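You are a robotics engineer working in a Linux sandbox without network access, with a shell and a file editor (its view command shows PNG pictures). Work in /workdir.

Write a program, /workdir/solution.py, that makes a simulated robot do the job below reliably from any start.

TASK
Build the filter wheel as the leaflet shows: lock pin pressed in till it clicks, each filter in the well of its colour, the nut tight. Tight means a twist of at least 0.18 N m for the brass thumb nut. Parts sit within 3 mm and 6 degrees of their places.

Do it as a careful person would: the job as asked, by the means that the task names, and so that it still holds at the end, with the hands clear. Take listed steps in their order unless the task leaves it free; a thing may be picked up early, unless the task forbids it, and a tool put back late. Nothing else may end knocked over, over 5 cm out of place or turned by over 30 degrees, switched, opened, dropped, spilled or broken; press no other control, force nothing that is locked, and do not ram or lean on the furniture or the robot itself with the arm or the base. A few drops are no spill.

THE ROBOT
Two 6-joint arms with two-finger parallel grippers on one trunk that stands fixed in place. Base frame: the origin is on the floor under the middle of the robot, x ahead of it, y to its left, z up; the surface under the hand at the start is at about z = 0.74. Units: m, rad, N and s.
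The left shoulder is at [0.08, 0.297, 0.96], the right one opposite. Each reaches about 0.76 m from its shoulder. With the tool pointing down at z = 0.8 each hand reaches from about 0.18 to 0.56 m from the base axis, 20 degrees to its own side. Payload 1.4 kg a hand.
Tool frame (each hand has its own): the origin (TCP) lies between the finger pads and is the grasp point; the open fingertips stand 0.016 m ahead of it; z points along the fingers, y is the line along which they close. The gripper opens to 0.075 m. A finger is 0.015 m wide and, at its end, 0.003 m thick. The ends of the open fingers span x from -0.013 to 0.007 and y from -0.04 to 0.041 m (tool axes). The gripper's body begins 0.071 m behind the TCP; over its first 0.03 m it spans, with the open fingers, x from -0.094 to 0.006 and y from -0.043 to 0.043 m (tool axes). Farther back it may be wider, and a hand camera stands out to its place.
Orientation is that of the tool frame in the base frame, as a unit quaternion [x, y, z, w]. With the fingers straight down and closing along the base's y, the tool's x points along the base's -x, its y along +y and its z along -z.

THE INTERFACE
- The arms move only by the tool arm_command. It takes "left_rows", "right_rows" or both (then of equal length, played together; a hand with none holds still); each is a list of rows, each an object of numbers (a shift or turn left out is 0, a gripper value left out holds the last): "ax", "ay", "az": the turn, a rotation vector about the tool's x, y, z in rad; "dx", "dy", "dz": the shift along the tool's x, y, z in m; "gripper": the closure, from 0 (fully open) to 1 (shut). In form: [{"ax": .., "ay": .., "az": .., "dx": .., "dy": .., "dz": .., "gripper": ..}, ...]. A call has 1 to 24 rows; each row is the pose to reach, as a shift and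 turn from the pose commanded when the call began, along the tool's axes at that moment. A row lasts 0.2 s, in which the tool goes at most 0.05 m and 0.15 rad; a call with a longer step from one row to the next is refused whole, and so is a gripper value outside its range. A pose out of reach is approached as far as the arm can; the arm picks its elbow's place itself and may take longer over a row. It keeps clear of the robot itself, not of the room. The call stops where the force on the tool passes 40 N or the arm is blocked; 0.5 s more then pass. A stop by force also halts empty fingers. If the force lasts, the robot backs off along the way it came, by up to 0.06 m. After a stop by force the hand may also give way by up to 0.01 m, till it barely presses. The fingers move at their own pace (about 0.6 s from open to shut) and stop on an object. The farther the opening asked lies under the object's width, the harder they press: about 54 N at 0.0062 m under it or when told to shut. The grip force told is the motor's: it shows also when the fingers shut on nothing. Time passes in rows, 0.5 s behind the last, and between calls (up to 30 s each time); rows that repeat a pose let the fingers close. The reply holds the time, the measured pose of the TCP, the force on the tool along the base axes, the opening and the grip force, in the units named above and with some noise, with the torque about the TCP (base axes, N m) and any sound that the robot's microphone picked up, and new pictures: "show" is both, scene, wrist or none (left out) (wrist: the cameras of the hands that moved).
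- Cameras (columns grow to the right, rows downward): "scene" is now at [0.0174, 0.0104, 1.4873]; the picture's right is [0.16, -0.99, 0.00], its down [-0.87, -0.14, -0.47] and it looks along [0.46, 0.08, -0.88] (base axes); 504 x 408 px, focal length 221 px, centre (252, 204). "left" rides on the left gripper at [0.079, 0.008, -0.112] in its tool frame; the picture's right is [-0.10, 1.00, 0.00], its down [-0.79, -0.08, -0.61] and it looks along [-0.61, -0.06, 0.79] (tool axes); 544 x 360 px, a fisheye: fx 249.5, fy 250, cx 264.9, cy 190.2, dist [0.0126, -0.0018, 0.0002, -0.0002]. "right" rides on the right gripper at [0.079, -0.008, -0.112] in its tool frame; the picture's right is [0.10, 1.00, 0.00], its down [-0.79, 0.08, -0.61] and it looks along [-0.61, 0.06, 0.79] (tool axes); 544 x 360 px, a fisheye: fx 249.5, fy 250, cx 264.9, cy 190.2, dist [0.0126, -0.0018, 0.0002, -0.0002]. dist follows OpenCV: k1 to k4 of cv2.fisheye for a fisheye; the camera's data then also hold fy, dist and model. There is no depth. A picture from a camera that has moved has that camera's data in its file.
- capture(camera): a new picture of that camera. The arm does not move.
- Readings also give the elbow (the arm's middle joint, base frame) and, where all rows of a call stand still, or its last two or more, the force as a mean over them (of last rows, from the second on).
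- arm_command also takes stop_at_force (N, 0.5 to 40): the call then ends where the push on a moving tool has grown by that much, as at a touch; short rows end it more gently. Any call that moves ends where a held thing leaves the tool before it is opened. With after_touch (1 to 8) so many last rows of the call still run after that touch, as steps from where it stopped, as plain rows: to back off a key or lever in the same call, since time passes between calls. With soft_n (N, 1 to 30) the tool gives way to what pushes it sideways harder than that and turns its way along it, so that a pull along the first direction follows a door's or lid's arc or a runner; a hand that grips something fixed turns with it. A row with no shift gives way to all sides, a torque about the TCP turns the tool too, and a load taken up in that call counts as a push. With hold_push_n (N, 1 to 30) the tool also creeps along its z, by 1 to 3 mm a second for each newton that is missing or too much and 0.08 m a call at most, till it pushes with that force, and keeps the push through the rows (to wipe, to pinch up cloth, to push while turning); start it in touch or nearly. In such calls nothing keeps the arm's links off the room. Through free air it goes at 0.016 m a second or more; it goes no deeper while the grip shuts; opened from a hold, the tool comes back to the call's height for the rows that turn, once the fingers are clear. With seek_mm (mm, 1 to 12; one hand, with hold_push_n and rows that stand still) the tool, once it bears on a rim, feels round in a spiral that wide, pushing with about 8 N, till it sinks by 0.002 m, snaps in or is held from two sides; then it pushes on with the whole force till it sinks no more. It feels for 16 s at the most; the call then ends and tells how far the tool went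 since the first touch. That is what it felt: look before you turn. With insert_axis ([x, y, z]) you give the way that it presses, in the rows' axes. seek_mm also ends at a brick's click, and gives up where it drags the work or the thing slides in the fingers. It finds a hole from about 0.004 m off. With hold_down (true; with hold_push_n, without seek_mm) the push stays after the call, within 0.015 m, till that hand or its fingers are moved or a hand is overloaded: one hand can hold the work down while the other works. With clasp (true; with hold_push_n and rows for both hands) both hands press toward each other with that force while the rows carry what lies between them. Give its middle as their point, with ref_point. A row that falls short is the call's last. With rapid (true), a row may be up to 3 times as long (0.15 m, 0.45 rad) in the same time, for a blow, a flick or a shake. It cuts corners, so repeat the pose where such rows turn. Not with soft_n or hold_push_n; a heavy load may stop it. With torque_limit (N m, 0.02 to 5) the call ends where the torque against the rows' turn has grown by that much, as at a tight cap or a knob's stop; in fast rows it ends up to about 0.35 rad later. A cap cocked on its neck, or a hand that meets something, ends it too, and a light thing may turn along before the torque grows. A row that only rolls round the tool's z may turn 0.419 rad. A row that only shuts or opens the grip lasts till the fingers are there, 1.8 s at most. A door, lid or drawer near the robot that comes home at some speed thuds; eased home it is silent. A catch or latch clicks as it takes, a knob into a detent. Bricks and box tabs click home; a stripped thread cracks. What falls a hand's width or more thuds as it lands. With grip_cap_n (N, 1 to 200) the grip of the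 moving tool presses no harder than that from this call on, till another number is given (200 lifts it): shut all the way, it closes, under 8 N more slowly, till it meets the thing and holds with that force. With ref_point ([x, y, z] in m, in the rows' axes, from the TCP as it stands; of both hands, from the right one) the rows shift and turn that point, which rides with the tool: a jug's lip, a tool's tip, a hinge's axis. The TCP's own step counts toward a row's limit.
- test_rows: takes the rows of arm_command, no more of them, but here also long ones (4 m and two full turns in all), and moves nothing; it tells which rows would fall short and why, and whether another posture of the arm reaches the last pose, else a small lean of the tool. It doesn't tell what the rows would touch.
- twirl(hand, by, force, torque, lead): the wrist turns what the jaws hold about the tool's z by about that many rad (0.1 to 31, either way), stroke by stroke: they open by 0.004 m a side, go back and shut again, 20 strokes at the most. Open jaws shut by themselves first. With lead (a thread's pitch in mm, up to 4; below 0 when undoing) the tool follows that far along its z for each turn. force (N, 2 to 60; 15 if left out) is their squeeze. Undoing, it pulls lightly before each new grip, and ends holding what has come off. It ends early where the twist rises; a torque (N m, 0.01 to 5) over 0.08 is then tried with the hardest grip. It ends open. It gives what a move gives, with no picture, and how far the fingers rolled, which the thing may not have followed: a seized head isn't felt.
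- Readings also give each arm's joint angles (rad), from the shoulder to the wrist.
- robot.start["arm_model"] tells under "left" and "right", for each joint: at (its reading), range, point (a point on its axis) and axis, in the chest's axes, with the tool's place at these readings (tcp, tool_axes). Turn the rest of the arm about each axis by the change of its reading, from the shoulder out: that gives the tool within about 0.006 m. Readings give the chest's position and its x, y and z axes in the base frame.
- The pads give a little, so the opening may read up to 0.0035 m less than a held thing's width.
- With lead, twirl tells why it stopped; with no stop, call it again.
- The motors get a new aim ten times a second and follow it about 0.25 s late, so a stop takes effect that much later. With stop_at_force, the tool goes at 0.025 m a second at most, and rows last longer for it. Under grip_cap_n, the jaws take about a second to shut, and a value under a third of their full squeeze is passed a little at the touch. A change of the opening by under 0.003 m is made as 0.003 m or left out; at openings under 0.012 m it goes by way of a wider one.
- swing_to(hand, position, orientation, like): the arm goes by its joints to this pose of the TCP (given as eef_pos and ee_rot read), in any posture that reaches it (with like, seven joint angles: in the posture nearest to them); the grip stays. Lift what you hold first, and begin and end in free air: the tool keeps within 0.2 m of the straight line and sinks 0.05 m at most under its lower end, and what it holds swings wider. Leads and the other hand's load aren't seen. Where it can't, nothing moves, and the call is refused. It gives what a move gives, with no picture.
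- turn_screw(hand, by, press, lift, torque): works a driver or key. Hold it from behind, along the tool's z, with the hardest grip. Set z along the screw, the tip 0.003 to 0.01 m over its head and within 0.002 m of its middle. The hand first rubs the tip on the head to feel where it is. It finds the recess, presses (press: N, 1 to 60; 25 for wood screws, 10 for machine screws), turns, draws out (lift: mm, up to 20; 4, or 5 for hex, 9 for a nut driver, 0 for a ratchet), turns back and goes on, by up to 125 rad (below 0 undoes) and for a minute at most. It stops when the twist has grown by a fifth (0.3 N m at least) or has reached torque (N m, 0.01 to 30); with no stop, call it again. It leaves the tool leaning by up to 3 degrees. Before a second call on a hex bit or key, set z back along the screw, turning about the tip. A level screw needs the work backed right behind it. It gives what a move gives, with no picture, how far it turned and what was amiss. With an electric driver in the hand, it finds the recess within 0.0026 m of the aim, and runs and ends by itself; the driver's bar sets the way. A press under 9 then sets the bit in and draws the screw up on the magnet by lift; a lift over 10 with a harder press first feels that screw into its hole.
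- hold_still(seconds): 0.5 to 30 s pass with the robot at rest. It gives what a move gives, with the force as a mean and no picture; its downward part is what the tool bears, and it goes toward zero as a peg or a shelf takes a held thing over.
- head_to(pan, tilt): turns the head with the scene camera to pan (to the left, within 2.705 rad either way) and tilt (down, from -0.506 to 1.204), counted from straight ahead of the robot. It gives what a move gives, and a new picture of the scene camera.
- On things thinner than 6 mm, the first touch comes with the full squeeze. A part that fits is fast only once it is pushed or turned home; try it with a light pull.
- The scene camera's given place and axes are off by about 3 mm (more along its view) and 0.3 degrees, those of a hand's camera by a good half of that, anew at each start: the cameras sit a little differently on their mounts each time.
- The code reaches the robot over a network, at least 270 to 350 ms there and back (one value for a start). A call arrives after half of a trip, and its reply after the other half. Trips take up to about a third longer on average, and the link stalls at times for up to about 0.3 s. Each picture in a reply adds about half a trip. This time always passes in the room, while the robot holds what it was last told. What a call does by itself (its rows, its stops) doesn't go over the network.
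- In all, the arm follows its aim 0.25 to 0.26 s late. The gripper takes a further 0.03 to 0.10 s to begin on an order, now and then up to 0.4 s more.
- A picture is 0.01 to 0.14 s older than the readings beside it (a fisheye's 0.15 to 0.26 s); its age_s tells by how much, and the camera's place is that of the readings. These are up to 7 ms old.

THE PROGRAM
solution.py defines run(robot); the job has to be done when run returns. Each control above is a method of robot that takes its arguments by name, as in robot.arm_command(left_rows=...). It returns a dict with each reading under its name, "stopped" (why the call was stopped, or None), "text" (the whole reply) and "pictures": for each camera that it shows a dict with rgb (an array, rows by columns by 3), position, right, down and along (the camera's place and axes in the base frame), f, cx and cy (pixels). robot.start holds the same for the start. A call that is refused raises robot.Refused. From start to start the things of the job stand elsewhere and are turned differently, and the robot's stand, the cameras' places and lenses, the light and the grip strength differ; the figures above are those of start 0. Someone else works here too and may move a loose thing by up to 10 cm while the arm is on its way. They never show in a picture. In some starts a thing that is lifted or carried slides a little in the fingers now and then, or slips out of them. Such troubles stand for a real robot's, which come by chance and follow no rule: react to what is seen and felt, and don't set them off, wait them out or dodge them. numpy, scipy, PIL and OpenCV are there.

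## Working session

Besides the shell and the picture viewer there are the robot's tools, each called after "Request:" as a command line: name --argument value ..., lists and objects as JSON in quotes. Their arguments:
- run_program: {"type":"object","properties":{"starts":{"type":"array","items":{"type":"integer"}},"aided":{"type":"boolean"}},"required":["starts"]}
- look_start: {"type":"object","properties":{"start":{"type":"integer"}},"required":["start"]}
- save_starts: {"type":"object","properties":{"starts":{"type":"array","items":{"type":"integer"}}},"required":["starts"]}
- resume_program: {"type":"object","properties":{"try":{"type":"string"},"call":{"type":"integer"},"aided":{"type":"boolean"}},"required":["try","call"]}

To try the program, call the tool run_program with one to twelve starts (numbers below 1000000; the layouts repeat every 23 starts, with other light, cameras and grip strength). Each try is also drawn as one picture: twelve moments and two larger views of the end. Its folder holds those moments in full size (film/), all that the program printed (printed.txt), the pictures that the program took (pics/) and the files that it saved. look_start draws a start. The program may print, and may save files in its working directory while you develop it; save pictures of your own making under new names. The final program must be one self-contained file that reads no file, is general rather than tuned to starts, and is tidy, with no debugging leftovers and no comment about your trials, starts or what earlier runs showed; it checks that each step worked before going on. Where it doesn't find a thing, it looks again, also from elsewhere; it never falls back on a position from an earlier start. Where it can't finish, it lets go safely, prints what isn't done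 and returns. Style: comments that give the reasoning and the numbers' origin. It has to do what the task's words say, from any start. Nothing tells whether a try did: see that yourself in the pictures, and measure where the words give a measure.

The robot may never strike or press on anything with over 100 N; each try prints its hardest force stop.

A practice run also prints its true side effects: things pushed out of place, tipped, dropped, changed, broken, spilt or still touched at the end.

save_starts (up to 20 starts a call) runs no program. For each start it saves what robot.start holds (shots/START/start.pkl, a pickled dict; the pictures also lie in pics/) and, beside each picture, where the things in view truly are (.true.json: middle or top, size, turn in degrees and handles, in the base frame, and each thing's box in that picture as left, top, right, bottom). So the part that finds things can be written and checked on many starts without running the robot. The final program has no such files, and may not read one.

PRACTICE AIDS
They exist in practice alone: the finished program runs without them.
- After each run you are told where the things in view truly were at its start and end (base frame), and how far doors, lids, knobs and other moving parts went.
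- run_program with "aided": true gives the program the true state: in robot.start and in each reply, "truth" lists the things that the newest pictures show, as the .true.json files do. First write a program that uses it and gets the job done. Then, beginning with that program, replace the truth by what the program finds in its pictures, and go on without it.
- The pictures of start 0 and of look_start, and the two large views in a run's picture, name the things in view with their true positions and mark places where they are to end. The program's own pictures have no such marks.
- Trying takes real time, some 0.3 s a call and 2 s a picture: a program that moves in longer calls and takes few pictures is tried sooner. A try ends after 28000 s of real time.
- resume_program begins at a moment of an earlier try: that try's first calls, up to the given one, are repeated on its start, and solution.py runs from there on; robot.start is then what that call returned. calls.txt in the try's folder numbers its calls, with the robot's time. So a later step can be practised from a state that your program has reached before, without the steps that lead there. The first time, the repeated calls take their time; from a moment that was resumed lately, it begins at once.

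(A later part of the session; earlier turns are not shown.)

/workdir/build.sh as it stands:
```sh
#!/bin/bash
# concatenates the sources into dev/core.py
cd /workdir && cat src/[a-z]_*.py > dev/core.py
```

```bash
cd /workdir; cat src/f_job.py
```

```text
# ---------------------------------------------------------------- the job

# Where each part's underside belongs, in the lamp's axes, and the heights above that (mm) at which
# it has to pass a rim: the stud's end at 104 mm, the spindle's shoulder and the turret's hub at 86,
# the window's rim, the tab, and the wells' rings.
SEATS = {'collar': (38 * MM * EZ, (66, 48)),
         'diffuser': (WINDOW, (3,)),
         'turret': (52 * MM * EZ, (52, 34)),
         'pin': (SOCKET + 3.5 * MM * EZ, (14.5,)),
         **{name: (well + 56.2 * MM * EZ, (4.8,)) for name, well in WELLS.items()},
         'keeper': (72 * MM * EZ, (14,)),
         'washer': (87 * MM * EZ, (17,)),
         'nut': (102.5 * MM * EZ, (1.5,))}      # where it meets the thread
THREAD = 5.5 * MM       # from there down to the washer
# The leaflet's order, in stages: each is looked over before the next one covers it.
STAGES = [('collar', 'diffuser'), ('turret', 'pin', *WELLS), ('keeper', 'washer', 'nut')]
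# The lead-ins take a part from about 2 mm off. If it stays on a rim, it is tried that far ahead of
# the hand or aside, and then farther along the camera's line of sight, where a picture tells least.
DODGES = np.array([(0, 0, 0), (0, 0, 0), (2, 0, 0), (-2, 0, 0), (0, 2, 0), (0, -2, 0), (4.5, 0, 0), (-4.5, 0, 0)]) * MM
# The pin meets the socket 10 mm above its seat. A light push sets it against the catch, at 5 mm.
SET_PUSH, SET_HEIGHT = 14, 8 * MM
# With the tab's hole within 5 mm of the socket, a pin that is low enough and over the socket must be
# in that hole. Beyond that it may have slid off the tab's side.
TAB_PLAY = 5 * MM / SOCKET[0]


class Job:
    def __init__(self, robot):
        self.robot, self.world = robot, World(robot.start)
        self.arms = [Arm(robot, self.world, side) for side in ('left', 'right')]
        self.arm, self.parts = self.arms[0], self.world.parts
        self.lamp, self.turret = self.parts['lamp'], self.parts['turret']
        self.done, self.clicked = set(), False

    def use(self, arm):
        """One arm works at a time; the other waits at its side."""
        for other in self.arms:
            if other is not arm and not other.held:
                self.arm = other
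                other.park()
        self.arm = arm or next((other for other in self.arms if other.held), self.arm)
        return arm

    # ------------------------------------------------------------ finding things

    def overview(self):
        self.use(None)
        return self.world.head_view(self.robot.head_to(pan=0.15, tilt=1.0)['pictures']['scene'])

    def peer(self, point, distance, aside=0.0):
        """Look at a point with the nearer hand's camera, or the loaded one's; None if out of reach."""
        arms = [arm for arm in self.arms if arm.held] or self.arms
        for arm in sorted(arms, key=lambda arm: np.linalg.norm(point - arm.chain.shoulder)):
            pose = arm.vantage(point, distance, aside)
            if pose:
                self.use(arm).travel(*pose, opening=None if arm.held else 0.075, look=True)
                return arm.view
        return None

    def lookouts(self, near):
        """(view, centre, reach) for a search: around a point, then with the head, then all over."""
        top, edge = self.world.table.pose()[0][2], self.parts['floor'].pose()[0][0]
        if near is not None:
            near = np.r_[near[:2], top]
            yield self.peer(near, 0.33), near, 0.13
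        yield self.overview(), np.array([0.55, 0.1, top]), np.array([0.55 - edge, 0.6])
        for y, x in itertools.product((0.5, 0.28, 0.06, -0.16, -0.38), (edge + 0.1, edge + 0.32)):
            yield self.peer(np.array([x, y, top]), 0.33), np.array([x, y, top]), 0.13

    def locate(self, part):
        """Search for a part, and make sure of each find from close by."""
        self.done.discard(part.name)
        near = part.pose()[0] if part.known else None
        if part.known and part.name in SEATS and np.linalg.norm(self.offset(part)[:2]) < 0.03:
            if self.over_seat(part):
                return
        part.known, tried = False, []
        for view, centre, reach in self.lookouts(near):
            finds = self.world.search(view, part, centre, reach) if view else []
            for find in finds[:4]:
                if find.score > 0.42 and all(np.linalg.norm((find.place - old)[:2]) > 0.025 for old in tried):
                    tried.append(find.place)
                    if self.inspect(part, find):
                        return
        raise Trouble(f'the {part.name} is nowhere to be seen')

    def over_seat(self, part):
        """A part lost over its seat may have dropped into it, or hang on the way there."""
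        part.known = False
        view = self.peer(self.seat(part).middle, 0.2)
        if view is None:
            return False
        self.confirm(self.lamp)

        def shown(up):
            self.fix(part, up)
            return self.world.shows(view, part)

        heights = np.arange(-THREAD * (part.name == 'nut'), SEATS[part.name][1][0] * MM, 1.5 * MM)
        shown(max(heights, key=shown))
        self.world.belief.loosen(part.slot, part.loose)
        self.world.observe(view)
        return self.evident(view, part)

    def inspect(self, part, find):
        """Have a close look at a find. Tells whether the part's place is known after that."""
        world, distance = self.world, 0.2 + part.span
        world.lay(part, *find[1:])
        point = part.point(part.middle)
        view = self.peer(point, distance)
        part.known = False
        finds = world.search(view, part, point, 0.04) if view else []
        if not finds or finds[0].score < 0.45:
            return False
        world.lay(part, *finds[0][1:])
        world.observe(view)
        if world.shows(view, part) < 0.55:
            part.known = False
            return False
        name = world.identify(view, part)
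        if name != part.name:
            world.exchange(part, self.parts[name])
            return part.known
        if part.name == 'pin':
            world.face_pin(view)
        if finds[0].tilt or finds[0].place[2]:      # one view leaves its height or its axis in doubt
            for aside in (0.7, -0.7):
                self.peer(part.point(part.middle), distance, aside)
        return True

    def refresh(self):
        """Other things may have been moved, too: find them anew, to keep clear of them."""
        view = self.overview()
        for name, agreement in self.world.observe(view).items():
            if agreement < 0.4 and self.parts[name].parent is self.world.table and name != 'lamp':
                self.parts[name].known = False
        self.world.survey(view)

    def confirm(self, part):
        """The last picture has to bear out a part's place. A small part scores 0.5 or more where
        it is; the lamp may be out of view, and still agrees by half when it is 2 cm off."""
        arm = self.arm
        if part is self.lamp and self.turret.parent is part and 'pin' not in self.done:
            self.follow_turret()
        if arm.seen.get('lamp', 1) < 0.58 if part is self.lamp else self.world.shows(arm.view, part) < 0.35:
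            raise Lost(part)

    def tab_miss(self):
        """The turn that would bring the turret's tab over the socket."""
        return -heading(self.lamp.pose()[1].T @ self.turret.pose()[1][:, 0])

    def follow_turret(self):
        """Till it is pinned, the turret spins at a touch: take its turn from the last picture."""
        turret, arm, before = self.turret, self.arm, self.turret.R

        def shown(turn):
            turret.R = rot(turn * EZ) @ before
            return self.world.shows(arm.view, turret) + 0.05 * (turn == 0)

        shown(max(np.arange(-40, 41, 2) * DEG, key=shown))
        self.world.belief.loosen(turret.slot, spreads(0, 0, 0, 2))
        arm.seen = self.world.observe(arm.view)
        if arm.held is self.parts['pin'] and abs(self.tab_miss()) > TAB_PLAY:
            raise Trouble('the tab has been pushed off the socket')

    def mistaken(self, part, name):
        if name != part.name:
            self.world.exchange(part, self.parts[name])
            raise Trouble(f'that is the {name}, not the {part.name}')

    # ------------------------------------------------------------ carrying a part

    def seat(self, part, push=0):
        (place, gates), waistline = SEATS[part.name], waist(part.name)
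        depth, lift = waistline[2] - GRIPS[part.name].clear, max(gates[0] + 15, 40) * MM
        return Rest(self.lamp.point(place + waistline), 0.0, YAWS, depth, push, lift)

    def offset(self, part):
        """From its seat to the part, in the lamp's axes."""
        return (part.point(waist(part.name)) - self.seat(part).middle) @ self.lamp.pose()[1]

    def down(self, part):
        miss = self.offset(part)
        low = miss[2] < SET_HEIGHT and abs(self.tab_miss()) < TAB_PLAY if part.name == 'pin' else miss[2] < 2.2 * MM
        return low and np.linalg.norm(miss[:2]) < 2.6 * MM

    def placed(self, part):
        return part.parent is self.lamp and self.down(part)

    def evident(self, view, part):
        # The diffuser only turns a yellow window white, and the nut hides most of the washer.
        return self.world.shows(view, part) > (0.1 if part.name in PALE else 0.3)

    def seated(self, part):
        return self.placed(part) and self.evident(self.arm.view, part)

    def fix(self, part, up=0.0):
        """A seated part is one with the lamp from now on; only the turret's turn matters."""
        spin = heading(self.lamp.pose()[1].T @ part.pose()[1][:, 0])
        part.loose, part.known = spreads(1, 1, 1, 2), True
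        part.put(self.lamp, SEATS[part.name][0] + up * EZ, rot(spin * EZ), spreads(0.3, 0.3, 0.2, 1))

    def clamp(self, part, stand):
        """Bring the open fingers to the pose that stand() gives, and shut them on the part."""
        arm = self.arm
        arm.send(arm.easing(*stand()), look=True)
        miss = stand()[0] - arm.hand.pose()[0]
        if np.linalg.norm(miss) > 2 * MM:
            arm.send(arm.easing(*stand()))
            if np.linalg.norm(stand()[0] - arm.hand.pose()[0]) > PLAY:
                arm.failed.append(stand())
                raise Lost(part, 'does not come between the fingers')
        arm.stay(opening=0)
        # The pads give by up to 3.5 mm.
        if not -4.5 * MM < arm.hand.opening - GRIPS[part.name].width < 1.5 * MM:
            if part.name == 'collar' and -3 * MM < arm.hand.opening - GRIPS['nut'].width < 0:
                self.mistaken(part, 'nut')
            raise Lost(part, 'is not in the grip')
        self.world.grasp(part, arm.hand)
        arm.held = part

    def grip(self, part, leg):
        """Come down on a part, looking on the way whether it is still there."""
        arm, name = self.use(leg.arm), part.name

        def stand(up=0.0):
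            axis, yaw = part.pose()[1][:, 2], leg.start_yaw
            if len(leg.start.yaws) == 1:
                yaw = heading(-axis * leg.start.tilt)
            p, R = tool_pose(leg.hold, part.point(waist(name)), axis_of(yaw, leg.start.tilt), yaw)
            return p + up * EZ, R

        arm.travel(*stand(0.06), opening=GRIPS[name].width + 2 * PLAY, look=True)
        self.confirm(part)
        self.mistaken(part, self.world.identify(arm.view, part))
        if np.linalg.norm(part.point(waist(name)) - leg.start.middle) > 15 * MM:
            raise Trouble(f'the {name} needs another grip')
        arm.send(arm.line(*stand(0.025)), look=True)
        self.confirm(part)
        self.clamp(part, stand)
        arm.stay(look=True)

    def hold(self):
        """The held part's middle and axis in the tool's axes."""
        p, R = self.arm.held.local()
        return p + R @ waist(self.arm.held.name), R[:, 2]

    def lower(self, rows, p, R, force=2.5):
        """After these rows go on down to a pose, and bear on what is there."""
        arm = self.arm
        end = arm.pushing(arm.joints(p, R), -force * EZ)
        count = 5 + int(np.linalg.norm(arm.chain.forward(end)[0] - arm.chain.forward(rows[-1])[0]) / 0.008)
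        arm.send(rows + shaken(np.linspace(rows[-1], end, count + 1)[1:]), look=True)

    def push(self, force):
        """Push the held part down and slacken again, all in one call: a soft arm that is left far
        behind its aim counts as blocked. The jolt of the pin's click may stop the call."""
        arm = self.arm
        peak = arm.pushing(arm.hand.q, -force * EZ)
        try:
            arm.send([*np.linspace(arm.aim, peak, 10)[1:], peak, peak, *np.linspace(peak, arm.aim, 10)], look=True)
        except Trouble:
            if not (arm.held and 'snap' in arm.told):
                raise
        finally:
            self.clicked |= 'snap' in arm.told

    def release(self, play=PLAY):
        """Slacken first: a tense arm would jump when the jaws open."""
        arm = self.arm
        arm.send(arm.paced([arm.hand.q], 0.02))
        part = arm.let_go()
        arm.stay(opening=GRIPS[part.name].width + 2 * play)
        return part

    def set_down(self, rest, yaw):
        """Put the held part on the table."""
        arm, part = self.arm, self.arm.held

        def over(up):
            return tool_pose(self.hold(), rest.middle + up * EZ, axis_of(yaw, rest.tilt), yaw)

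        arm.travel(*over(0.025), look=True)
        self.lower(arm.easing(*over(3 * MM)), *over(0), force=1.5)
        self.release()
        place, tilt = part.point(waist(part.name)) * [1, 1, 0], round(rest.tilt / (90 * DEG)) * 90 * DEG
        self.world.lay(part, place, yaw if tilt else heading(part.pose()[1][:, 0]), tilt)
        # A part on its side would roll far at a touch: it comes to rest between the fingers first.
        arm.stay(opening=GRIPS[part.name].width + 4 * PLAY if tilt else None, look=True)
        arm.rise(0.05, look=True)

    def put_away(self):
        """Put the held part on a free spot, in whichever way the present grip allows. If need be it
        comes down askew, on an edge, and settles as the fingers open."""
        arm, name = self.arm, self.arm.held.name
        planner, options = Planner([arm], arm.held), []
        spots = list(itertools.islice(planner.spots(arm.hand.pose()[0]), 16))
        for askew in (0, 8, -8, 16, -16, 28, -28, 40, -40):
            for spot, level in itertools.product(spots, (90, -90) if name == 'pin' else (0, 90, -90, 180)):
                tilt = (level + askew) * DEG
                rest = Rest(spot + underside(name, tilt) * EZ, tilt, YAWS, 0)
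                stance = planner.stance(arm, self.hold(), rest)
                options += [(stance[0] - abs(level) / 90, rest, stance[1])] if stance else []
            if options:
                return self.set_down(*max(options, key=lambda option: option[0])[1:])
        raise Trouble(f'there is no place to put the {name} down')

    def centre(self, goal):
        """Over the lamp, correct the hand till it is within 1 mm of the pose that goal() gives."""
        for _ in range(3):
            self.arm.hover(*goal())
            self.confirm(self.lamp)
            miss = np.linalg.norm((goal()[0] - self.arm.hand.pose()[0])[:2])
            if miss < 1 * MM:
                return
        if miss > 4 * MM:
            self.arm.failed.append(goal())
            raise Trouble(f'the {self.arm.held.name} does not come over its seat')

    def insert(self, part, yaw):
        """Thread the held part past each rim on the way to its seat."""
        arm, gates = self.arm, np.array(SEATS[part.name][1]) * MM

        def over(up, aside=np.zeros(3)):
            return tool_pose(self.hold(), self.seat(part).middle + up * EZ + aside, EZ, yaw)

        def entry(up, dodge):
            """The pin makes for the hole in the tab, wherever a touch has turned that."""
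            tab = (self.turret.point(SOCKET) - self.lamp.point(SOCKET)) * [1, 1, 0]
            return over(up, dodge + tab * (part.name == 'pin'))

        arm.travel(*over(gates[0] + 0.022), look=True)
        self.confirm(self.lamp)
        for gate in gates:
            for dodge in DODGES @ rot(-yaw * EZ):
                if gate == gates[0]:
                    self.centre(lambda: entry(gate + 9 * MM, dodge))
                else:
                    arm.send(arm.easing(*entry(gate + 9 * MM, dodge)), look=True)
                self.lower(arm.easing(*entry(gate + 0.5 * MM, dodge)), *entry(max(gate - 6 * MM, 0), dodge))
                miss = self.offset(part)
                if miss[2] < max(gate - 2.4 * MM, 2.2 * MM) and np.linalg.norm(miss[:2]) < 7 * MM:
                    break
            else:
                arm.failed.append(over(0))
                raise Trouble(f'the {part.name} stays on a rim')
        if part.name == 'pin':
            # The turret turns along with the pin, so the socket can only be missed along that arc.
            for dodge in np.outer((0, 0, 1.5, -1.5, 3, -3, 0), self.lamp.pose()[1][:, 1] * MM):
                self.lower(arm.easing(*over(12 * MM, dodge)), *over(6 * MM, dodge))
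                self.follow_turret()
                self.push(SET_PUSH)
                if self.offset(part)[2] < SET_HEIGHT:
                    return
            raise Trouble('the pin misses the socket')
        if gates[-1] > 6 * MM:
            self.lower(arm.line(*over(2 * MM), stride=0.008), *over(0))
        if self.offset(part)[2] > 2.2 * MM:     # cocked on the spindle, perhaps
            self.push(6)
        if self.offset(part)[2] > 2.2 * MM:
            arm.failed.append(over(0))
            raise Trouble(f'the {part.name} does not go down')

    def leave(self, up=0.0):
        """Let go of a part on the lamp, and see that it stays there."""
        part = self.release()
        self.fix(part, up)
        self.arm.rise(0.045, look=True)
        if not self.seated(part):
            raise Lost(part, 'is not seen in its seat')
        self.fix(part, up)

    def slide(self, part, plan):
        """Move a part over the table with the shut fingers."""
        arm, R, touch, force, shift = plan
        tip = R @ lowest(hull(0), R) - touch * [1, 1, 0]
        self.use(arm).travel(crown(part) - tip + 0.05 * EZ, R, opening=0.06, look=True)
        self.confirm(part)
        arm.send(arm.line(crown(part) - tip + 0.025 * EZ, R), look=True)
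        self.confirm(part)
        arm.stay(opening=0)
        before = crown(part)
        p = before - tip + touch[2] * EZ
        self.lower(arm.easing(p + (3 * MM - touch[2]) * EZ, R), p, R, force)
        stroke = [arm.pushing(q, -force * EZ) for q in arm.straight((p, R), (p + shift, R))]
        arm.send(shaken(arm.paced(stroke, 0.006)))
        # The part has come all the way, or the fingers have left it behind somewhere.
        way = (arm.hand.pose()[0] - p) * [1, 1, 0]
        arm.rise(0.04)
        part.known = False
        arm.stay(opening=0.06, look=True)
        part.known, origin = True, part.p

        def shown(share):
            part.p = origin + share * way
            return self.world.shows(arm.view, part)

        shown(max(np.linspace(0, 1.1, 23), key=shown))
        self.world.belief.loosen(part.slot, part.loose)
        arm.seen = self.world.observe(arm.view)
        if np.linalg.norm(crown(part) - before) < np.linalg.norm(shift) / 3:
            arm.failed.append((before, R))
        self.confirm(part)

    def bring(self, part):
        """Take a part one leg of its way to its seat."""
        is_pin = part.name == 'pin'
        if is_pin and part.pose()[1][2, 2] < 0.5 and self.peer(part.point(part.middle), 0.2):
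            self.confirm(part)
            self.world.face_pin(self.arm.view)
        planner, seat = Planner(self.arms, part), self.seat(part, SET_PUSH * is_pin)
        leg = planner.route(seat) or planner.route(seat, brush=2.5 * MM)
        plan = planner.slide(seat) if leg is None or leg.merit < planner.POOR else None
        if plan and (leg is None or not plan.force):
            self.slide(part, plan)
            return
        if leg is None:
            raise Lost(part, 'lies where no hand gets at it')
        self.grip(part, leg)
        self.arm.rise(0.03, look=True)
        if leg.end is seat:
            self.insert(part, leg.end_yaw)
            self.leave(self.offset(part)[2] * is_pin)
        else:
            self.set_down(leg.end, leg.end_yaw)

    # ------------------------------------------------------------ working on a seated part

    def lock_pin(self):
        """Take the pin anew, from as straight above as can be: a leaning hand is too soft for the
        push. Push harder and harder, till it clicks."""
        pin = self.parts['pin']
        # Before the catch the pin stands 5 mm high, and the pictures tell that to 2 mm.
        if self.offset(pin)[2] < (3 * MM if self.clicked else 0):
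            return
        rest = self.seat(pin, 35)
        rest = rest._replace(middle=pin.point(waist('pin')), depth=rest.depth - 2 * MM)     # it may slide in the jaws
        leg = Planner(self.arms, pin).leg([rest], [rest], upright=3)
        if leg is None:
            raise Trouble('no hand can press the pin')
        self.grip(pin, leg)
        self.clicked = False
        for force in range(19, 50, 5):
            self.push(force)
            if self.clicked:
                self.push(SET_PUSH)     # the click comes a little short of the stop
                if self.offset(pin)[2] < 3 * MM:
                    print(f'The pin has clicked, under a push of {force} N.')
                    return self.leave()
                break
        self.leave(self.offset(pin)[2])
        raise Trouble('the pin is not locked')

    def turner(self, part):
        """Hover over a part on the spindle. Gives the range of yaw in which the hand can turn it,
        and the hand's pose as a function of the yaw and the part's height over its seat."""
        arm, hold, low, high = Planner(self.arms, part).sweep(self.seat(part)._replace(lift=0.04))
        self.use(arm)
        return low, high, lambda yaw, up: tool_pose(hold, self.seat(part).middle + up * EZ, EZ, yaw)

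    def arc(self, stand, up, first, last, stride):
        yaws = np.linspace(first, last, 2 + int(abs(last - first) / 0.1))[1:]
        return self.arm.paced([self.arm.joints(*stand(yaw, up)) for yaw in yaws], stride)

    def align_turret(self):
        """Turn the turret by its hub till the tab's hole is over the socket: 0.4 degrees is 0.6 mm."""
        turret, miss = self.turret, self.tab_miss
        for _ in range(8):
            if abs(miss()) < 0.4 * DEG:
                return
            low, high, stand = self.turner(turret)
            arm, turn = self.arm, np.clip(miss(), low - high + 0.1, high - low - 0.1)
            yaw, last = (low + high - turn) / 2, abs(turn - miss()) < 1e-6
            arm.travel(*stand(yaw, 0.03), opening=GRIPS['turret'].width + 2 * PLAY, look=True)
            self.confirm(self.lamp)
            self.clamp(turret, lambda: stand(yaw, 0))
            for _ in range(4):
                arm.send(self.arc(stand, 0, yaw, yaw + turn, 0.025), look=True)
                yaw, turn = yaw + turn, miss()
                if not last or abs(turn) < 0.2 * DEG or abs(turn) > 0.1:
                    break
            self.fix(self.release())
            arm.rise(0.04, look=True)
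        raise Trouble('the tab does not come over the socket')

    def tighten_nut(self):
        """Run the nut down, stroke by stroke, and tighten it.

        The wrist's friction reads as up to 0.1 N m, so a reading of 0.28 proves the 0.18 asked for.
        The aim is a reading of 0.36, well short of where the pads slip on the knurl. A finger
        that catches on something reads the same, so a second, fresh grip has to bear it out."""
        nut = self.parts['nut']
        low, high, stand = self.turner(nut)
        arm, turned, proofs = self.arm, 0.0, 0
        # The fingers open wide, to stay off the washer on their way back.
        arm.travel(*stand(high, 0.03), opening=GRIPS['nut'].width + 4 * PLAY, look=True)
        self.confirm(self.lamp)

        def twist():
            return arm.reply[arm.side + '_ft_torque'][2]

        # The thread has a pitch of 1 mm, so about 6 turns are expected.
        while turned < 10 * 2 * np.pi:
            up = self.offset(nut)[2]
            self.clamp(nut, lambda: stand(high, up))
            if not proofs:
                stride = 0.02 if up < 1.5 * MM - THREAD else 0.04
                arm.send(self.arc(stand, up, high, low + 0.3 * (high - low > 1), stride), torque_limit=0.2)
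            middle = (low + high) / 2
            yaw, most = middle + wrap(heading(arm.hand.pose()[1][:, 1]) - np.pi / 2 - middle), twist()
            for _ in range(14 if proofs or most > 0.13 or arm.reply['stopped'] else 0):
                if most > 0.36 or yaw < low:
                    break
                arm.send(self.arc(stand, up, yaw, yaw - 2.5 * DEG, 0.02))
                yaw, most = yaw - 2.5 * DEG, max(most, twist())
            turned, proofs = turned + max(high - yaw, 0.5), (proofs + 1) * (most > 0.28)
            self.release(2 * PLAY)
            self.fix(nut, max(up - (high - yaw) / (2 * np.pi) * MM, -THREAD))
            if proofs == 2:
                print(f'The nut is tight: the wrist reads {most:.2f} N m.')
                arm.rise(0.045, look=True)
                return
            arm.send(self.arc(stand, up, yaw, high, 0.04))
        raise Trouble('the nut does not get tight')

    # ------------------------------------------------------------ the whole

    def advance(self, part):
        """Do the next thing that this part needs."""
        for needed in (self.lamp, part):
            if not needed.known:
                self.locate(needed)
        if not self.placed(part):
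            if part.name == 'pin':
                self.clicked = False
                self.align_turret()
            self.bring(part)
            return
        if part.name == 'pin':
            self.lock_pin()
        if part.name == 'nut':
            self.tighten_nut()
        self.done.add(part.name)

    def look_over(self, parts):
        for aside in (0, 0.7, -0.7):
            if parts and self.peer(self.lamp.point(60 * MM * EZ), 0.24, aside):
                self.confirm(self.lamp)
                parts = [part for part in parts if not self.seated(part)]
        if parts:
            raise Lost(parts[0], 'is not seen in its seat')

    def withdraw(self):
        """Slacken the arm, and take the hand up from whatever it touches. A part in its seat stays."""
        arm = self.arm
        if arm.parked:
            return
        if arm.held and self.lamp.known and self.down(arm.held):
            part = self.release()
            self.fix(part, self.offset(part)[2] * (part.name in ('pin', 'nut')))
        arm.send(arm.paced([arm.hand.q], 0.02))
        if not arm.held and arm.reply[arm.side + '_finger_force'] > 3:
            arm.stay(opening=arm.hand.opening + 2 * PLAY)
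        arm.rise(np.clip(TABLE + 0.2 - arm.hand.pose()[0][2], 0, 0.04), look=True)

    def recover(self, trouble):
        """After a mishap: get the hand free and empty, and find what has gone astray."""
        lost = trouble.part if isinstance(trouble, Lost) else None
        self.withdraw()
        if lost is self.lamp:
            self.locate(lost)
        if self.arm.held:
            self.put_away()
        if lost and lost is not self.lamp:
            self.locate(lost)
        self.refresh()

    def build(self):
        self.world.survey(self.overview())
        for stage in STAGES:
            self.complete([self.parts[name] for name in stage])
        self.use(None)

    def complete(self, parts):
        """Work on the first part that is not done, till all are; a part gets up to 20 steps."""
        trouble, steps = None, Counter()
        while True:
            part = next((part for part in parts if part.name not in self.done), None)
            steps[part] += 1
            if steps[part] > 20:
                raise Trouble(str(trouble or 'it takes too many steps'))
            try:
                if trouble:
                    self.recover(trouble)
                    trouble = None
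                elif part:
                    self.advance(part)
                else:
                    return self.look_over(parts)
            except (Trouble, self.robot.Refused) as error:
                trouble = error
                print('Setback:', error)

    def give_up(self):
        """Leave with the hands empty and clear, as far as that can be done."""
        def unload():
            if self.arm.held:
                self.put_away()

        for step in (self.withdraw, unload, lambda: self.use(None)):
            try:
                step()
            except (Trouble, self.robot.Refused) as error:
                print('Setback:', error)


def run(robot):
    job = Job(robot)
    try:
        job.build()
        print('The filter wheel is built.')
    except Exception as error:      # whatever has gone wrong, the hands must end empty and clear
        job.give_up()
        print(f'Stopped: {error}. Not done:', ', '.join(name for name in SEATS if name not in job.done))
```

```bash
cd /workdir; cp solution.py tmp/stub060.py; ./build.sh; cp dev/core.py solution.py; cat src/e_plan.py src/d_arm.py
```

```text
# ---------------------------------------------------------------- choosing a grip
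#
# Every part is round, and the jaws close across its axis. So a part keeps its slant to the
# fingers while it is carried: to tilt it, the hand leans differently at the two ends of the way.

PLAY = 5 * MM       # between each open finger and the part
TIPS = np.array([[6.6, 0, 16.8], [-6.9, 0, 13.8]]) * MM     # the corners of a finger's end
# Over the bare table the gripper's rack allows about -38 degrees, and the camera 50.
LEANS = np.array([-46, -43, -40, -37, -34, -30, -25, -12, 0, 10, 20, 30, 40, 44, 47, 50, 53, 56, 60]) * DEG
YAWS = np.arange(-180, 180, 10) * DEG

# A way for a part to rest: the middle of its gripped length, its tilt for a hand with one of these
# yaws, how far below that middle the fingers may go, how hard it may have to be pushed there, from
# how high it has to come down, and by how much an open finger may brush a neighbour.
Rest = namedtuple('Rest', 'middle tilt yaws depth push lift brush', defaults=[0, 0.04, 0])
Leg = namedtuple('Leg', 'merit arm hold start start_yaw end end_yaw')
# The tool's axes, where from the middle of a part's top the fingertip comes down, how hard it
# presses there, and its way from there.
Slide = namedtuple('Slide', 'arm R touch force shift')


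def rests(name, middle, axis):
    """The ways to describe a part with this axis: a tilted one can be taken from either end."""
    tilt = np.arccos(np.clip(axis[2], -1, 1))
    if np.sin(tilt) < 0.2:
        ways = [(np.pi * (axis[2] < 0), YAWS)]
    else:
        ways = [(tilt, [heading(-axis)]), (-tilt, [heading(axis)])]
    depth = underside(name, ways[0][0]) - (max(GRIPS[name].clear, 1.5 * MM) if tilt < 1 else 1.5 * MM)
    return [Rest(middle, tilt, yaws, depth) for tilt, yaws in ways]


def hold_for(name, slant, *ends):
    """The part's middle and axis in the tool's axes, where the pads overlap it most."""
    R, grip = attitude(0, slant), GRIPS[name]
    ahead, up = np.meshgrid(np.arange(-25, 25, 0.5), np.arange(-25, 25, 0.5))
    places = np.c_[ahead.ravel(), 0 * up.ravel(), up.ravel()] * MM
    for end in ends:
        vertical = rot(end.tilt * EY) @ EZ
        places = places[places @ vertical + np.min(TIPS @ R.T @ vertical) > -end.depth - 1e-6]
    touch = np.outer(np.linspace(-0.5, 0.5, 9), (grip.high - grip.low) * EZ)
    x, _, z = np.moveaxis((touch - places[:, None]) @ R / MM, 2, 0)
    inside = np.minimum.reduce([6.6 - x, 15 + 0.217 * x - 0.976 * z, 14.4 + 0.745 * x - 0.667 * z, (z + 20) / 2])
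    return -places[np.argmax(np.tanh(inside / 4).sum(1))] @ R, EZ @ R


def tool_pose(hold, middle, axis, yaw):
    """The pose in which a tool with this yaw has its part at this middle, with this axis."""
    def triad(first, across):
        normal = unit(np.cross(first, across))
        return np.array([first, normal, np.cross(first, normal)])

    R = triad(axis, polar(1, yaw + np.pi / 2)).T @ triad(hold[1], EY)
    return middle - R @ hold[0], R


class Planner:
    """Finds the next leg of a part's way to its seat."""

    GOOD = 1.2      # merit of a leg with some room and some reach to spare at both ends
    POOR = 0.8      # and of one with hardly any at one end

    def __init__(self, arms, part):
        self.arms, self.part, self.world = arms, part, arms[0].world
        width = GRIPS[part.name].width
        self.spheres, self.holds, self.stances = hull(width + 2 * PLAY), {}, {}
        # The spindle is thin enough to pass between those spheres, so it is tested the other way round.
        self.fingers = hand_shape(width)[:4] + hand_shape(width + 2 * PLAY)[:4]
        heights = np.arange(44, 105, 6) * MM
        self.spindle = np.array([self.world.parts['lamp'].point(height * EZ) for height in heights])
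        self.girth = np.where(heights < 88 * MM, 5, 3) * MM

    def merit(self, arm, hold, rest, yaw):
        """How well an arm can stand at the part, push on it and rise from it; 0 if it cannot."""
        chain, spheres = arm.chain, self.spheres
        p, R = tool_pose(hold, rest.middle, axis_of(yaw, rest.tilt), yaw)
        q, margin = arm.hand.joints_for(p, R)
        if margin < 0.02:
            return 0
        margin = min(margin, arm.hand.joints_for(p + rest.lift * EZ, R)[1])
        failures = arm.shunned(p, R)
        room = min(self.world.clearance(p, R, spheres, self.part) + rest.brush * (1 - failures / 2),
                   *(np.min(solid.gap((self.spindle - p) @ R) - self.girth) for solid in self.fingers))
        if rest.push:
            aim = arm.pushing(q, -rest.push * EZ)
            place, axes = chain.forward(aim)[:2]
            margin = min(margin, *(aim - chain.low), *(chain.high - aim))
            room = min(room, *(TRUNK.gap(place + spheres[:, :3] @ axes.T) - spheres[:, 3] + 15 * MM))
        if margin < 0.02 or room <= 0:
            return 0
        off = abs(wrap(yaw - heading(rest.middle - chain.shoulder)))
        merit = 0.6 * np.sqrt(min(margin / 0.4, 1)) + np.sqrt(min(room / (7 * MM), 1)) - 0.1 * off
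        return max(merit, 0.01) * 0.6 ** failures

    def stance(self, arm, hold, rest):
        """(merit, yaw) of the best way to stand at a rest, or None."""
        key = arm.side, *hold[0], *hold[1], *rest.middle, rest.tilt, rest.brush, *rest.yaws
        if key not in self.stances:
            self.stances[key] = max((self.merit(arm, hold, rest, yaw), yaw) for yaw in rest.yaws)
        return self.stances[key] if self.stances[key][0] else None

    def leg(self, starts, ends, upright=0.5):
        """The best way to carry the part in one grip, or None. Each rad of lean costs so much merit."""
        options = []
        for arm, start, end, lean in itertools.product(self.arms, starts, ends, LEANS):
            last = wrap(lean - start.tilt + end.tilt)
            if LEANS[0] - 1e-6 < last < LEANS[-1] + 1e-6:
                key = lean, start.tilt, end.tilt, start.depth, end.depth
                if key not in self.holds:
                    self.holds[key] = hold_for(self.part.name, lean - start.tilt, start, end)
                hold = self.holds[key]
                here = self.stance(arm, hold, start)
                there = here and self.stance(arm, hold, end)
                if there:
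                    merit = here[0] + there[0] - upright * (abs(lean) + abs(last))
                    options.append(Leg(merit, arm, hold, start, here[1], end, there[1]))
        return max(options, key=lambda leg: leg.merit, default=None)

    def sweep(self, rest):
        """For turning a seated part: arm, hold, and the widest range of yaw that a hand can cover."""
        options = []
        for arm, lean in itertools.product(self.arms, np.arange(0, 41, 10) * DEG):
            hold = hold_for(self.part.name, lean, rest)
            yaws = heading(rest.middle - arm.chain.shoulder) + np.arange(-120, 121, 5) * DEG
            for good, run in itertools.groupby(yaws, lambda yaw: self.merit(arm, hold, rest, yaw) > 0.7):
                run = list(run)
                if good and len(run) > 4:
                    options.append((run[-1] - run[0] - 2 * lean, arm, hold, run[0], run[-1]))
        if not options:
            raise Trouble('no hand can turn the ' + self.part.name)
        return max(options, key=lambda option: option[0])[1:]

    def spots(self, near):
        """Free places on the table, those that both arms reach with ease first."""
        span = max(solid.radius for solid in self.part.solids)
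        edge, top = self.world.parts['floor'].pose()[0][0], self.world.table.pose()[0][2]
        grid = np.array([(x, y, top + 5 * MM) for x in np.arange(edge + span + 0.03, 0.6, 0.02)
                         for y in np.arange(-0.3, 0.55, 0.02)])
        room = np.array([self.world.room(point[None], self.part)[0] for point in grid]) - span
        cost = 0.3 * np.linalg.norm(grid - near, axis=1) + grid[:, 0] - 4 * np.minimum(room, 0.045)
        chosen = []
        for point in grid[room > 0.022][np.argsort(cost[room > 0.022])]:
            if all(np.linalg.norm(point - old) > 0.06 for old in chosen):
                chosen.append(point)
                yield point - 5 * MM * EZ

    def route(self, seat, brush=0.0):
        """The first leg toward the seat: right there if it can be, else to a spot on the table
        where the other arm or another grip can take over."""
        name, axis = self.part.name, self.part.pose()[1][:, 2]
        starts = [rest._replace(brush=brush) for rest in rests(name, self.part.point(waist(name)), axis)]
        direct = self.leg(starts, [seat])
        if direct and direct.merit > self.GOOD:
            return direct
        axes = [] if name == 'pin' else [EZ] if axis[2] > -0.5 else [-EZ]
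        if name == 'pin' or axis[2] < 0.5:
            axes += [polar(1, yaw) for yaw in YAWS[::2]]
        options = [(direct.merit + 0.3, direct)] if direct else []
        for spot in itertools.islice(self.spots((starts[0].middle + seat.middle) / 2), 12):
            for way in axes:
                stops = rests(name, spot + underside(name, np.arccos(way[2])) * EZ, way)
                first = self.leg(starts, stops)
                second = first and self.leg(stops, [seat])
                if second:
                    options.append((min(first.merit, second.merit), first))
                elif first:     # no further from there yet, but nearer the robot or more upright
                    gain = way[2] - axis[2] + 4 * (starts[0].middle[0] - spot[0])
                    options += [(gain + 0.1 * first.merit - 10, first)] if gain > 0.3 else []
            if options and max(option[0] for option in options) > self.GOOD + 0.3:
                break
        return max(options, key=lambda option: option[0], default=(0, None))[1]

    def slide(self, seat):
        """A Slide by which the shut fingers move a part to where a hand can grip it, or None.

        They push it from behind if they get there. Else a fingertip on its top draws it, which may
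        skid. Rolled so that the camera is at its side, a hand reaches 3 cm farther and clears more."""
        name, world, spheres = self.part.name, self.world, hull(0)
        middle, axis = self.part.point(waist(name)), self.part.pose()[1][:, 2]
        top, span = crown(self.part), max(solid.radius for solid in self.part.solids)
        spot = np.r_[next(self.spots(middle), middle)[:2], middle[2]]

        def room(arm, R, at):
            p = top + at - R @ lowest(spheres, R)
            reach = 0.1 * min(arm.hand.joints_for(p + up * EZ, R)[1] for up in (0, 0.04))
            return min(reach, world.clearance(p, R, spheres, self.part)) if reach > 2 * MM else -1

        def helps(shift):
            if world.room(np.linspace(middle, middle + shift, 6)[1:], self.part).min() < span + 4 * MM:
                return False
            stops = rests(name, middle + shift, axis)
            leg = self.leg(stops, [seat]) or self.leg(stops, rests(name, spot, axis))
            return leg and leg.merit > self.GOOD

        def push(arm, R, shift):
            # The fingers stay off the table: friction there would hold the soft arm back.
            way, depth = unit(shift), (top[2] - world.table.pose()[0][2]) / 2
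            points = (spheres[:, :3] - lowest(spheres, R)) @ R.T
            points = points[points[:, 2] < depth] * [1, 1, 0]
            front = points[points @ way > np.max(points @ way) - 2 * MM].mean(0)
            radius = GRIPS[name].width / 2 if abs(axis[2]) > 0.9 else self.part.span
            return Slide(arm, R, -front - (radius + 7 * MM) * way - depth * EZ, 0, shift + 7 * MM * way)

        def draw(arm, R, shift):
            # It would tip a part that is as tall as its radius, unless the finger is behind its middle.
            behind = np.clip(GRIPS[name].high - GRIPS[name].width / 2 + 7 * MM, 0, 7 * MM) * abs(axis[2])
            return Slide(arm, R, -behind * unit(shift), 6, shift)

        def merit(plan):
            arm, R, touch, force, shift = plan
            least = min(room(arm, R, touch + share * shift) for share in np.linspace(0, 1, 5))
            # The more upright a drawing finger, the better: beyond about 45 degrees its pad no longer touches.
            lean = np.arccos(-R[2, 2]) / DEG if force else 0
            return min(least / MM, 7) - 0.3 * lean - 4 * arm.shunned(top, R) if least > 2 * MM else -np.inf

        ways = [(arm, attitude(heading(top - arm.chain.shoulder) + yaw * DEG, lean * DEG) @ rot(roll * DEG * EZ))
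                for arm, yaw, lean, roll
                in itertools.product(self.arms, range(-30, 31, 10), range(15, 55, 5), range(-120, 121, 30))]
        ways = [way for way in ways if room(*way, 0) > 0]
        for length in (0.04, 0.07, 0.1, 0.14) if ways else ():
            shifts = filter(helps, (polar(length, yaw) for yaw in YAWS[::2] if np.cos(yaw) < 0.6))
            plans = [move(*way, shift) for shift in shifts for way in ways for move in (push, draw)]
            best = max(plans, key=merit, default=None)
            if best and np.isfinite(merit(best)):
                return best
        return None


def crown(part):
    """The middle of a resting part's top."""
    tilt = np.arccos(np.clip(part.pose()[1][2, 2], -1, 1))
    return part.point(waist(part.name)) + underside(part.name, np.pi - tilt) * EZ


def lowest(spheres, R):
    """The lowest point of the fingers' ends, in the tool's axes."""
    ends = spheres[spheres[:, 2] > 13 * MM, :3]
    heights = ends @ R[2]
    return ends[heights < heights.min() + 0.5 * MM].mean(0)


# ---------------------------------------------------------------- moving an arm

def hull(opening):
    """Spheres (x, y, z, radius) that trace the outside of a hand, in the tool's axes."""
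    half, spheres = opening / 2 / MM, []
    for z in (16.8, 13.8, 8, 1, -6, -14, -23, -33, -45, -57):
        thick = max(5.7 - 0.176 * z, 3.1 - 0.412 * z)
        back = 6 if z > 14 else 0.895 * z - 19.3
        for x in np.linspace(back, 6.6, 2 + int((6.6 - back) / 9)):
            spheres += [(x, s * y, z, 0) for s in (-1, 1) for y in (half, half + thick)]
    # The rack that drives the fingers; the body; the camera on its bracket; the wrist.
    spheres += itertools.product((-94, -75), np.linspace(-43, 43, 7), (-54, -68), [0])
    spheres += itertools.product(np.linspace(-82, -6, 5), np.linspace(-33, 33, 4), (-83, -103), [14])
    spheres += [(x, y, z, r) for x, z, r in ((82, -114, 24), (50, -125, 22), (20, -125, 22)) for y in (-8, 8)]
    spheres += [(-44, 0, z, 55) for z in (-150, -190, -230)]
    return np.array(spheres) * MM


def shaken(rows):
    """Keep the joints shaking on a way, or their friction would lead the hand off it."""
    return [q + 1.5 * Chain.STICK * (-1) ** k for k, q in enumerate(rows[:-1])] + [rows[-1]]


class Arm:
    """Drives one hand. The poses that it is given are true ones, as the belief has them."""

    def __init__(self, robot, world, side):
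        self.robot, self.world, self.side = robot, world, side
        self.hand = world.hands[side]
        self.chain = self.hand.chain
        self.aim = self.hand.q.copy()       # the commanded pose, as joint angles
        self.droop = np.zeros(3)            # how far the tool stays behind it with the present load
        self.held, self.parked, self.adrift, self.failed = None, False, False, []
        self.reply, self.told, self.view, self.seen = None, '', None, {}

    def take(self, reply):
        self.reply, self.told = reply, self.told + reply['text']
        self.hand.read(reply, None if reply['stopped'] else self.aim)
        self.adrift |= bool(reply['stopped']) or 'out of reach' in reply['text']
        if reply['stopped']:
            self.aim = self.hand.q.copy()
        if self.held:
            if self.hand.opening < GRIPS[self.held.name].width - 6 * MM:
                raise Lost(self.let_go(), 'has slipped from the fingers')
            self.world.belief.loosen(self.held.slot, 0.1 * self.held.loose)
        picture = (reply.get('pictures') or {}).get(self.side)
        if picture:
            self.view = View(picture, self.hand.camera)
            self.seen = self.world.observe(self.view)

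    def let_go(self):
        """The part in the hand stays behind, about where it is now."""
        part, self.held, self.droop = self.held, None, np.zeros(3)
        part.loose = spreads(4, 4, 8, 4)
        part.attach(self.world.table, 0.4 * part.loose)
        return part

    def send(self, path, opening=None, look=False, **options):
        """Play a list of joint vectors, one a row. Tells whether they were played to the end."""
        # A fisheye picture is up to 0.26 s old and the arm 0.26 s late: two rows let it settle.
        path, self.parked, self.told = list(path) + [path[-1]] * 2 * look, False, ''
        for first in range(0, len(path), 24):
            p, R = self.chain.forward(self.aim)[:2]
            rows = []
            for q in path[first:first + 24]:
                place, axes = self.chain.forward(q)[:2]
                step = np.r_[(place - p) @ R, rotvec(R.T @ axes)]
                rows.append(dict(zip(('dx', 'dy', 'dz', 'ax', 'ay', 'az'), step.tolist())))
            if opening is not None:
                rows[0]['gripper'] = float(np.clip(1 - opening / 0.075, 0, 1))
            show = {'show': 'wrist'} if look and first + 24 >= len(path) else {}
            reply = self.robot.arm_command(**{self.side + '_rows': rows}, **show, **options)
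            self.aim = q
            self.take(reply)
            if reply['stopped']:
                if 'torque_limit' in options:
                    return False
                raise Trouble(reply['stopped'])
        return True

    def stay(self, opening=None, look=False):
        """Stand still; four rows give the fingers the time to move."""
        self.send([self.aim] * (1 if opening is None else 4), opening, look)

    def anchor(self):
        """In free air: after a stop the commanded pose is only roughly known, so name it outright."""
        aim = np.clip(self.hand.q, self.chain.low + 0.01, self.chain.high - 0.01)
        p, R = self.chain.forward(aim)[:2]
        reply = self.robot.swing_to(hand=self.side, position=p.tolist(), like=np.insert(aim, 2, 0).tolist(),
                                    orientation=Rotation.from_matrix(R).as_quat().tolist())
        self.aim, self.adrift = aim, False
        self.take(reply)

    def shunned(self, p, R):
        """How often the hand has failed within about 3 cm and 20 degrees of this pose."""
        return sum(np.exp(-np.sum((p - place)[:2] ** 2) / 0.03 ** 2 - np.sum((R - axes) ** 2) / 0.5 ** 2)
                   for place, axes in self.failed)

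    def lag(self):
        return np.linalg.norm(self.chain.forward(self.aim)[0] - self.chain.forward(self.hand.q)[0])

    def pushing(self, q, force):
        """The aim that makes the soft joints push with this force on something that holds them at q."""
        return q + force @ self.chain.forward(q)[2][:3] / Chain.STIFF

    def joints(self, p, R):
        """The aim for a pose, with the weight of a held part made up for."""
        q = self.hand.joints_for(p + self.droop, R)[0]
        q = self.pushing(q, GRIPS[self.held.name].weight * EZ) if self.held else q
        return np.clip(q, self.chain.low + 0.01, self.chain.high - 0.01)

    def paced(self, corners, stride):
        """Rows from the aim through these joint vectors, none longer than stride. They start and
        end slowly: after an abrupt stop the soft arm overshoots by a quarter of its last step."""
        corners = np.array([self.aim, *corners])
        poses = [self.chain.forward(q)[:2] for q in corners]
        # A row may turn three times as many rad as it may go metres.
        costs = [max(np.linalg.norm(b[0] - a[0]), np.linalg.norm(rotvec(a[1].T @ b[1])) / 3) + 1e-9
                 for a, b in zip(poses, poses[1:])]
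        way, count = np.r_[0, np.cumsum(costs)], 4 + int(sum(costs) / stride) + int(min(sum(costs) / 0.03, 4))
        steps = np.minimum.reduce([np.arange(count) + 0.5, np.arange(count)[::-1] + 0.5, np.full(count, 4)])
        marks = way[-1] * np.cumsum(steps) / steps.sum()
        return list(np.array([np.interp(marks, way, column) for column in corners.T]).T)

    def straight(self, start, end):
        (p, R), turn = start, rotvec(end[1] @ start[1].T)
        count = 1 + int(max(np.linalg.norm(end[0] - p) / 0.02, np.linalg.norm(turn) / 0.08))
        return [self.joints(p + (end[0] - p) * k, rot(turn * k) @ R) for k in np.linspace(0, 1, count + 1)[1:]]

    def line(self, p, R, stride=0.025):
        return self.paced(self.straight(self.hand.pose(), (p, R)), stride)

    def easing(self, p, R):
        """Rows that end right at a pose: a shake that dies away leaves no joint stuck short of it."""
        rows = self.line(p, R)
        rows += [rows[-1]] * 9
        return rows[:-13] + [q + 3 * Chain.STICK * (-1) ** k * (1 - k / 12) for k, q in enumerate(rows[-13:])]

    def hover(self, p, R):
        """Ease to a pose in free air and look. Most of what the tool lacks is added to further aims."""
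        wanted = self.chain.forward(self.hand.joints_for(p, R)[0])[0]
        self.send(self.easing(p, R), look=True)
        self.droop += 0.8 * (wanted - self.chain.forward(self.hand.q)[0])
        self.droop = np.clip(self.droop, -8 * MM, 8 * MM)

    def rise(self, height, **options):
        p, R = self.hand.pose()
        self.send(self.line(p + height * EZ, R), **options)

    def bulk(self, opening):
        """Spheres around the hand and what it holds."""
        spheres = hull(opening)
        if self.held:
            p, R = self.held.local()
            rims = np.array([solid.at + polar(solid.radius, angle, z) for solid in self.held.solids
                             for z in (solid.low, solid.high) for angle in np.arange(0, 360, 30) * DEG])
            spheres = np.vstack([spheres, np.c_[p + rims @ R.T, np.zeros(len(rims))]])
        return spheres

    def travel(self, p, R, opening=None, look=False):
        """Rise, go round the shoulder, and come down. A part is carried no higher than it takes to
        clear things, so that it would not fall far; an empty hand keeps more distance."""
        world, start = self.world, self.hand.pose()
        spheres = self.bulk(max(self.hand.opening, opening or 0))
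        margin = (22 if self.held else 45) * MM
        floor = TABLE + (0.2 if not world.parts['lamp'].known else 0.03 if self.held else 0.08)
        first, last = self.joints(*start), self.joints(p, R)
        shares = np.linspace(0, 1, 2 + int(np.abs(last - first).max() / 0.04))
        places, turns = zip(*[self.hand.pose_at(first + k * (last - first)) for k in shares])
        places, apart = np.array(places), [self.held] if self.held else []
        for place, axes in zip(places, turns):
            place[2] = max(min(start[0][2], p[2]), floor - np.min(spheres[:, :3] @ axes[2] - spheres[:, 3]))
            while place[2] < TABLE + 0.3 and world.clearance(place, axes, spheres, *apart) < margin:
                place[2] += 5 * MM
        # Climb ahead of time, by 15 mm a step, and from and to the two ends.
        heights = np.r_[max(places[0, 2], start[0][2]), places[1:-1, 2], max(places[-1, 2], p[2])]
        steps = np.abs(np.arange(len(shares))[:, None] - np.arange(len(shares)))
        places[:, 2] = np.max(heights - 15 * MM * np.maximum(steps - 1, 0), axis=1)
        if places[0, 2] > start[0][2] + 4 * MM:
            self.rise(places[0, 2] - start[0][2])
        if self.adrift:
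            self.anchor()
        descend = places[-1, 2] > p[2] + 2 * MM
        self.send(self.paced([self.joints(*pose) for pose in zip(places[1:], turns[1:])], 0.035),
                  opening, look and not descend)
        if descend:
            self.send(self.line(p, R), look=look)
        if self.lag() > 35 * MM:        # friction accounts for up to 20 mm at full stretch
            self.adrift = True
            self.failed.append((p, R))
            raise Trouble('the hand falls short of its goal')

    def park(self):
        """Swing out to the arm's own side, out of the head camera's view of the table."""
        if not self.parked:
            away = 50 * DEG * np.sign(self.chain.shoulder[1])
            self.travel(self.chain.shoulder * [1, 1, 0] + polar(0.27, away, 1.0), attitude(away, 0))
            self.parked = True

    def vantage(self, point, distance, aside):
        """A pose from which the camera has a point in the middle of its picture, or None."""
        yaw = heading(point - self.chain.shoulder) + aside
        ways = itertools.product(np.arange(-10, 41, 10) * DEG, (1, 1.25, 1.5, 1.75, 2, 2.5))
        for lean, back in sorted(ways, key=lambda way: max(way[1], 1.5)):
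            R = attitude(yaw, lean)
            p = point - R @ (self.hand.lens_at + back * distance * self.hand.lens_axes[:, 2])
            if self.hand.joints_for(p, R)[1] > 0.1 and self.world.clearance(p, R, hull(0.075)) > 0.03:
                return p, R
        return None
```

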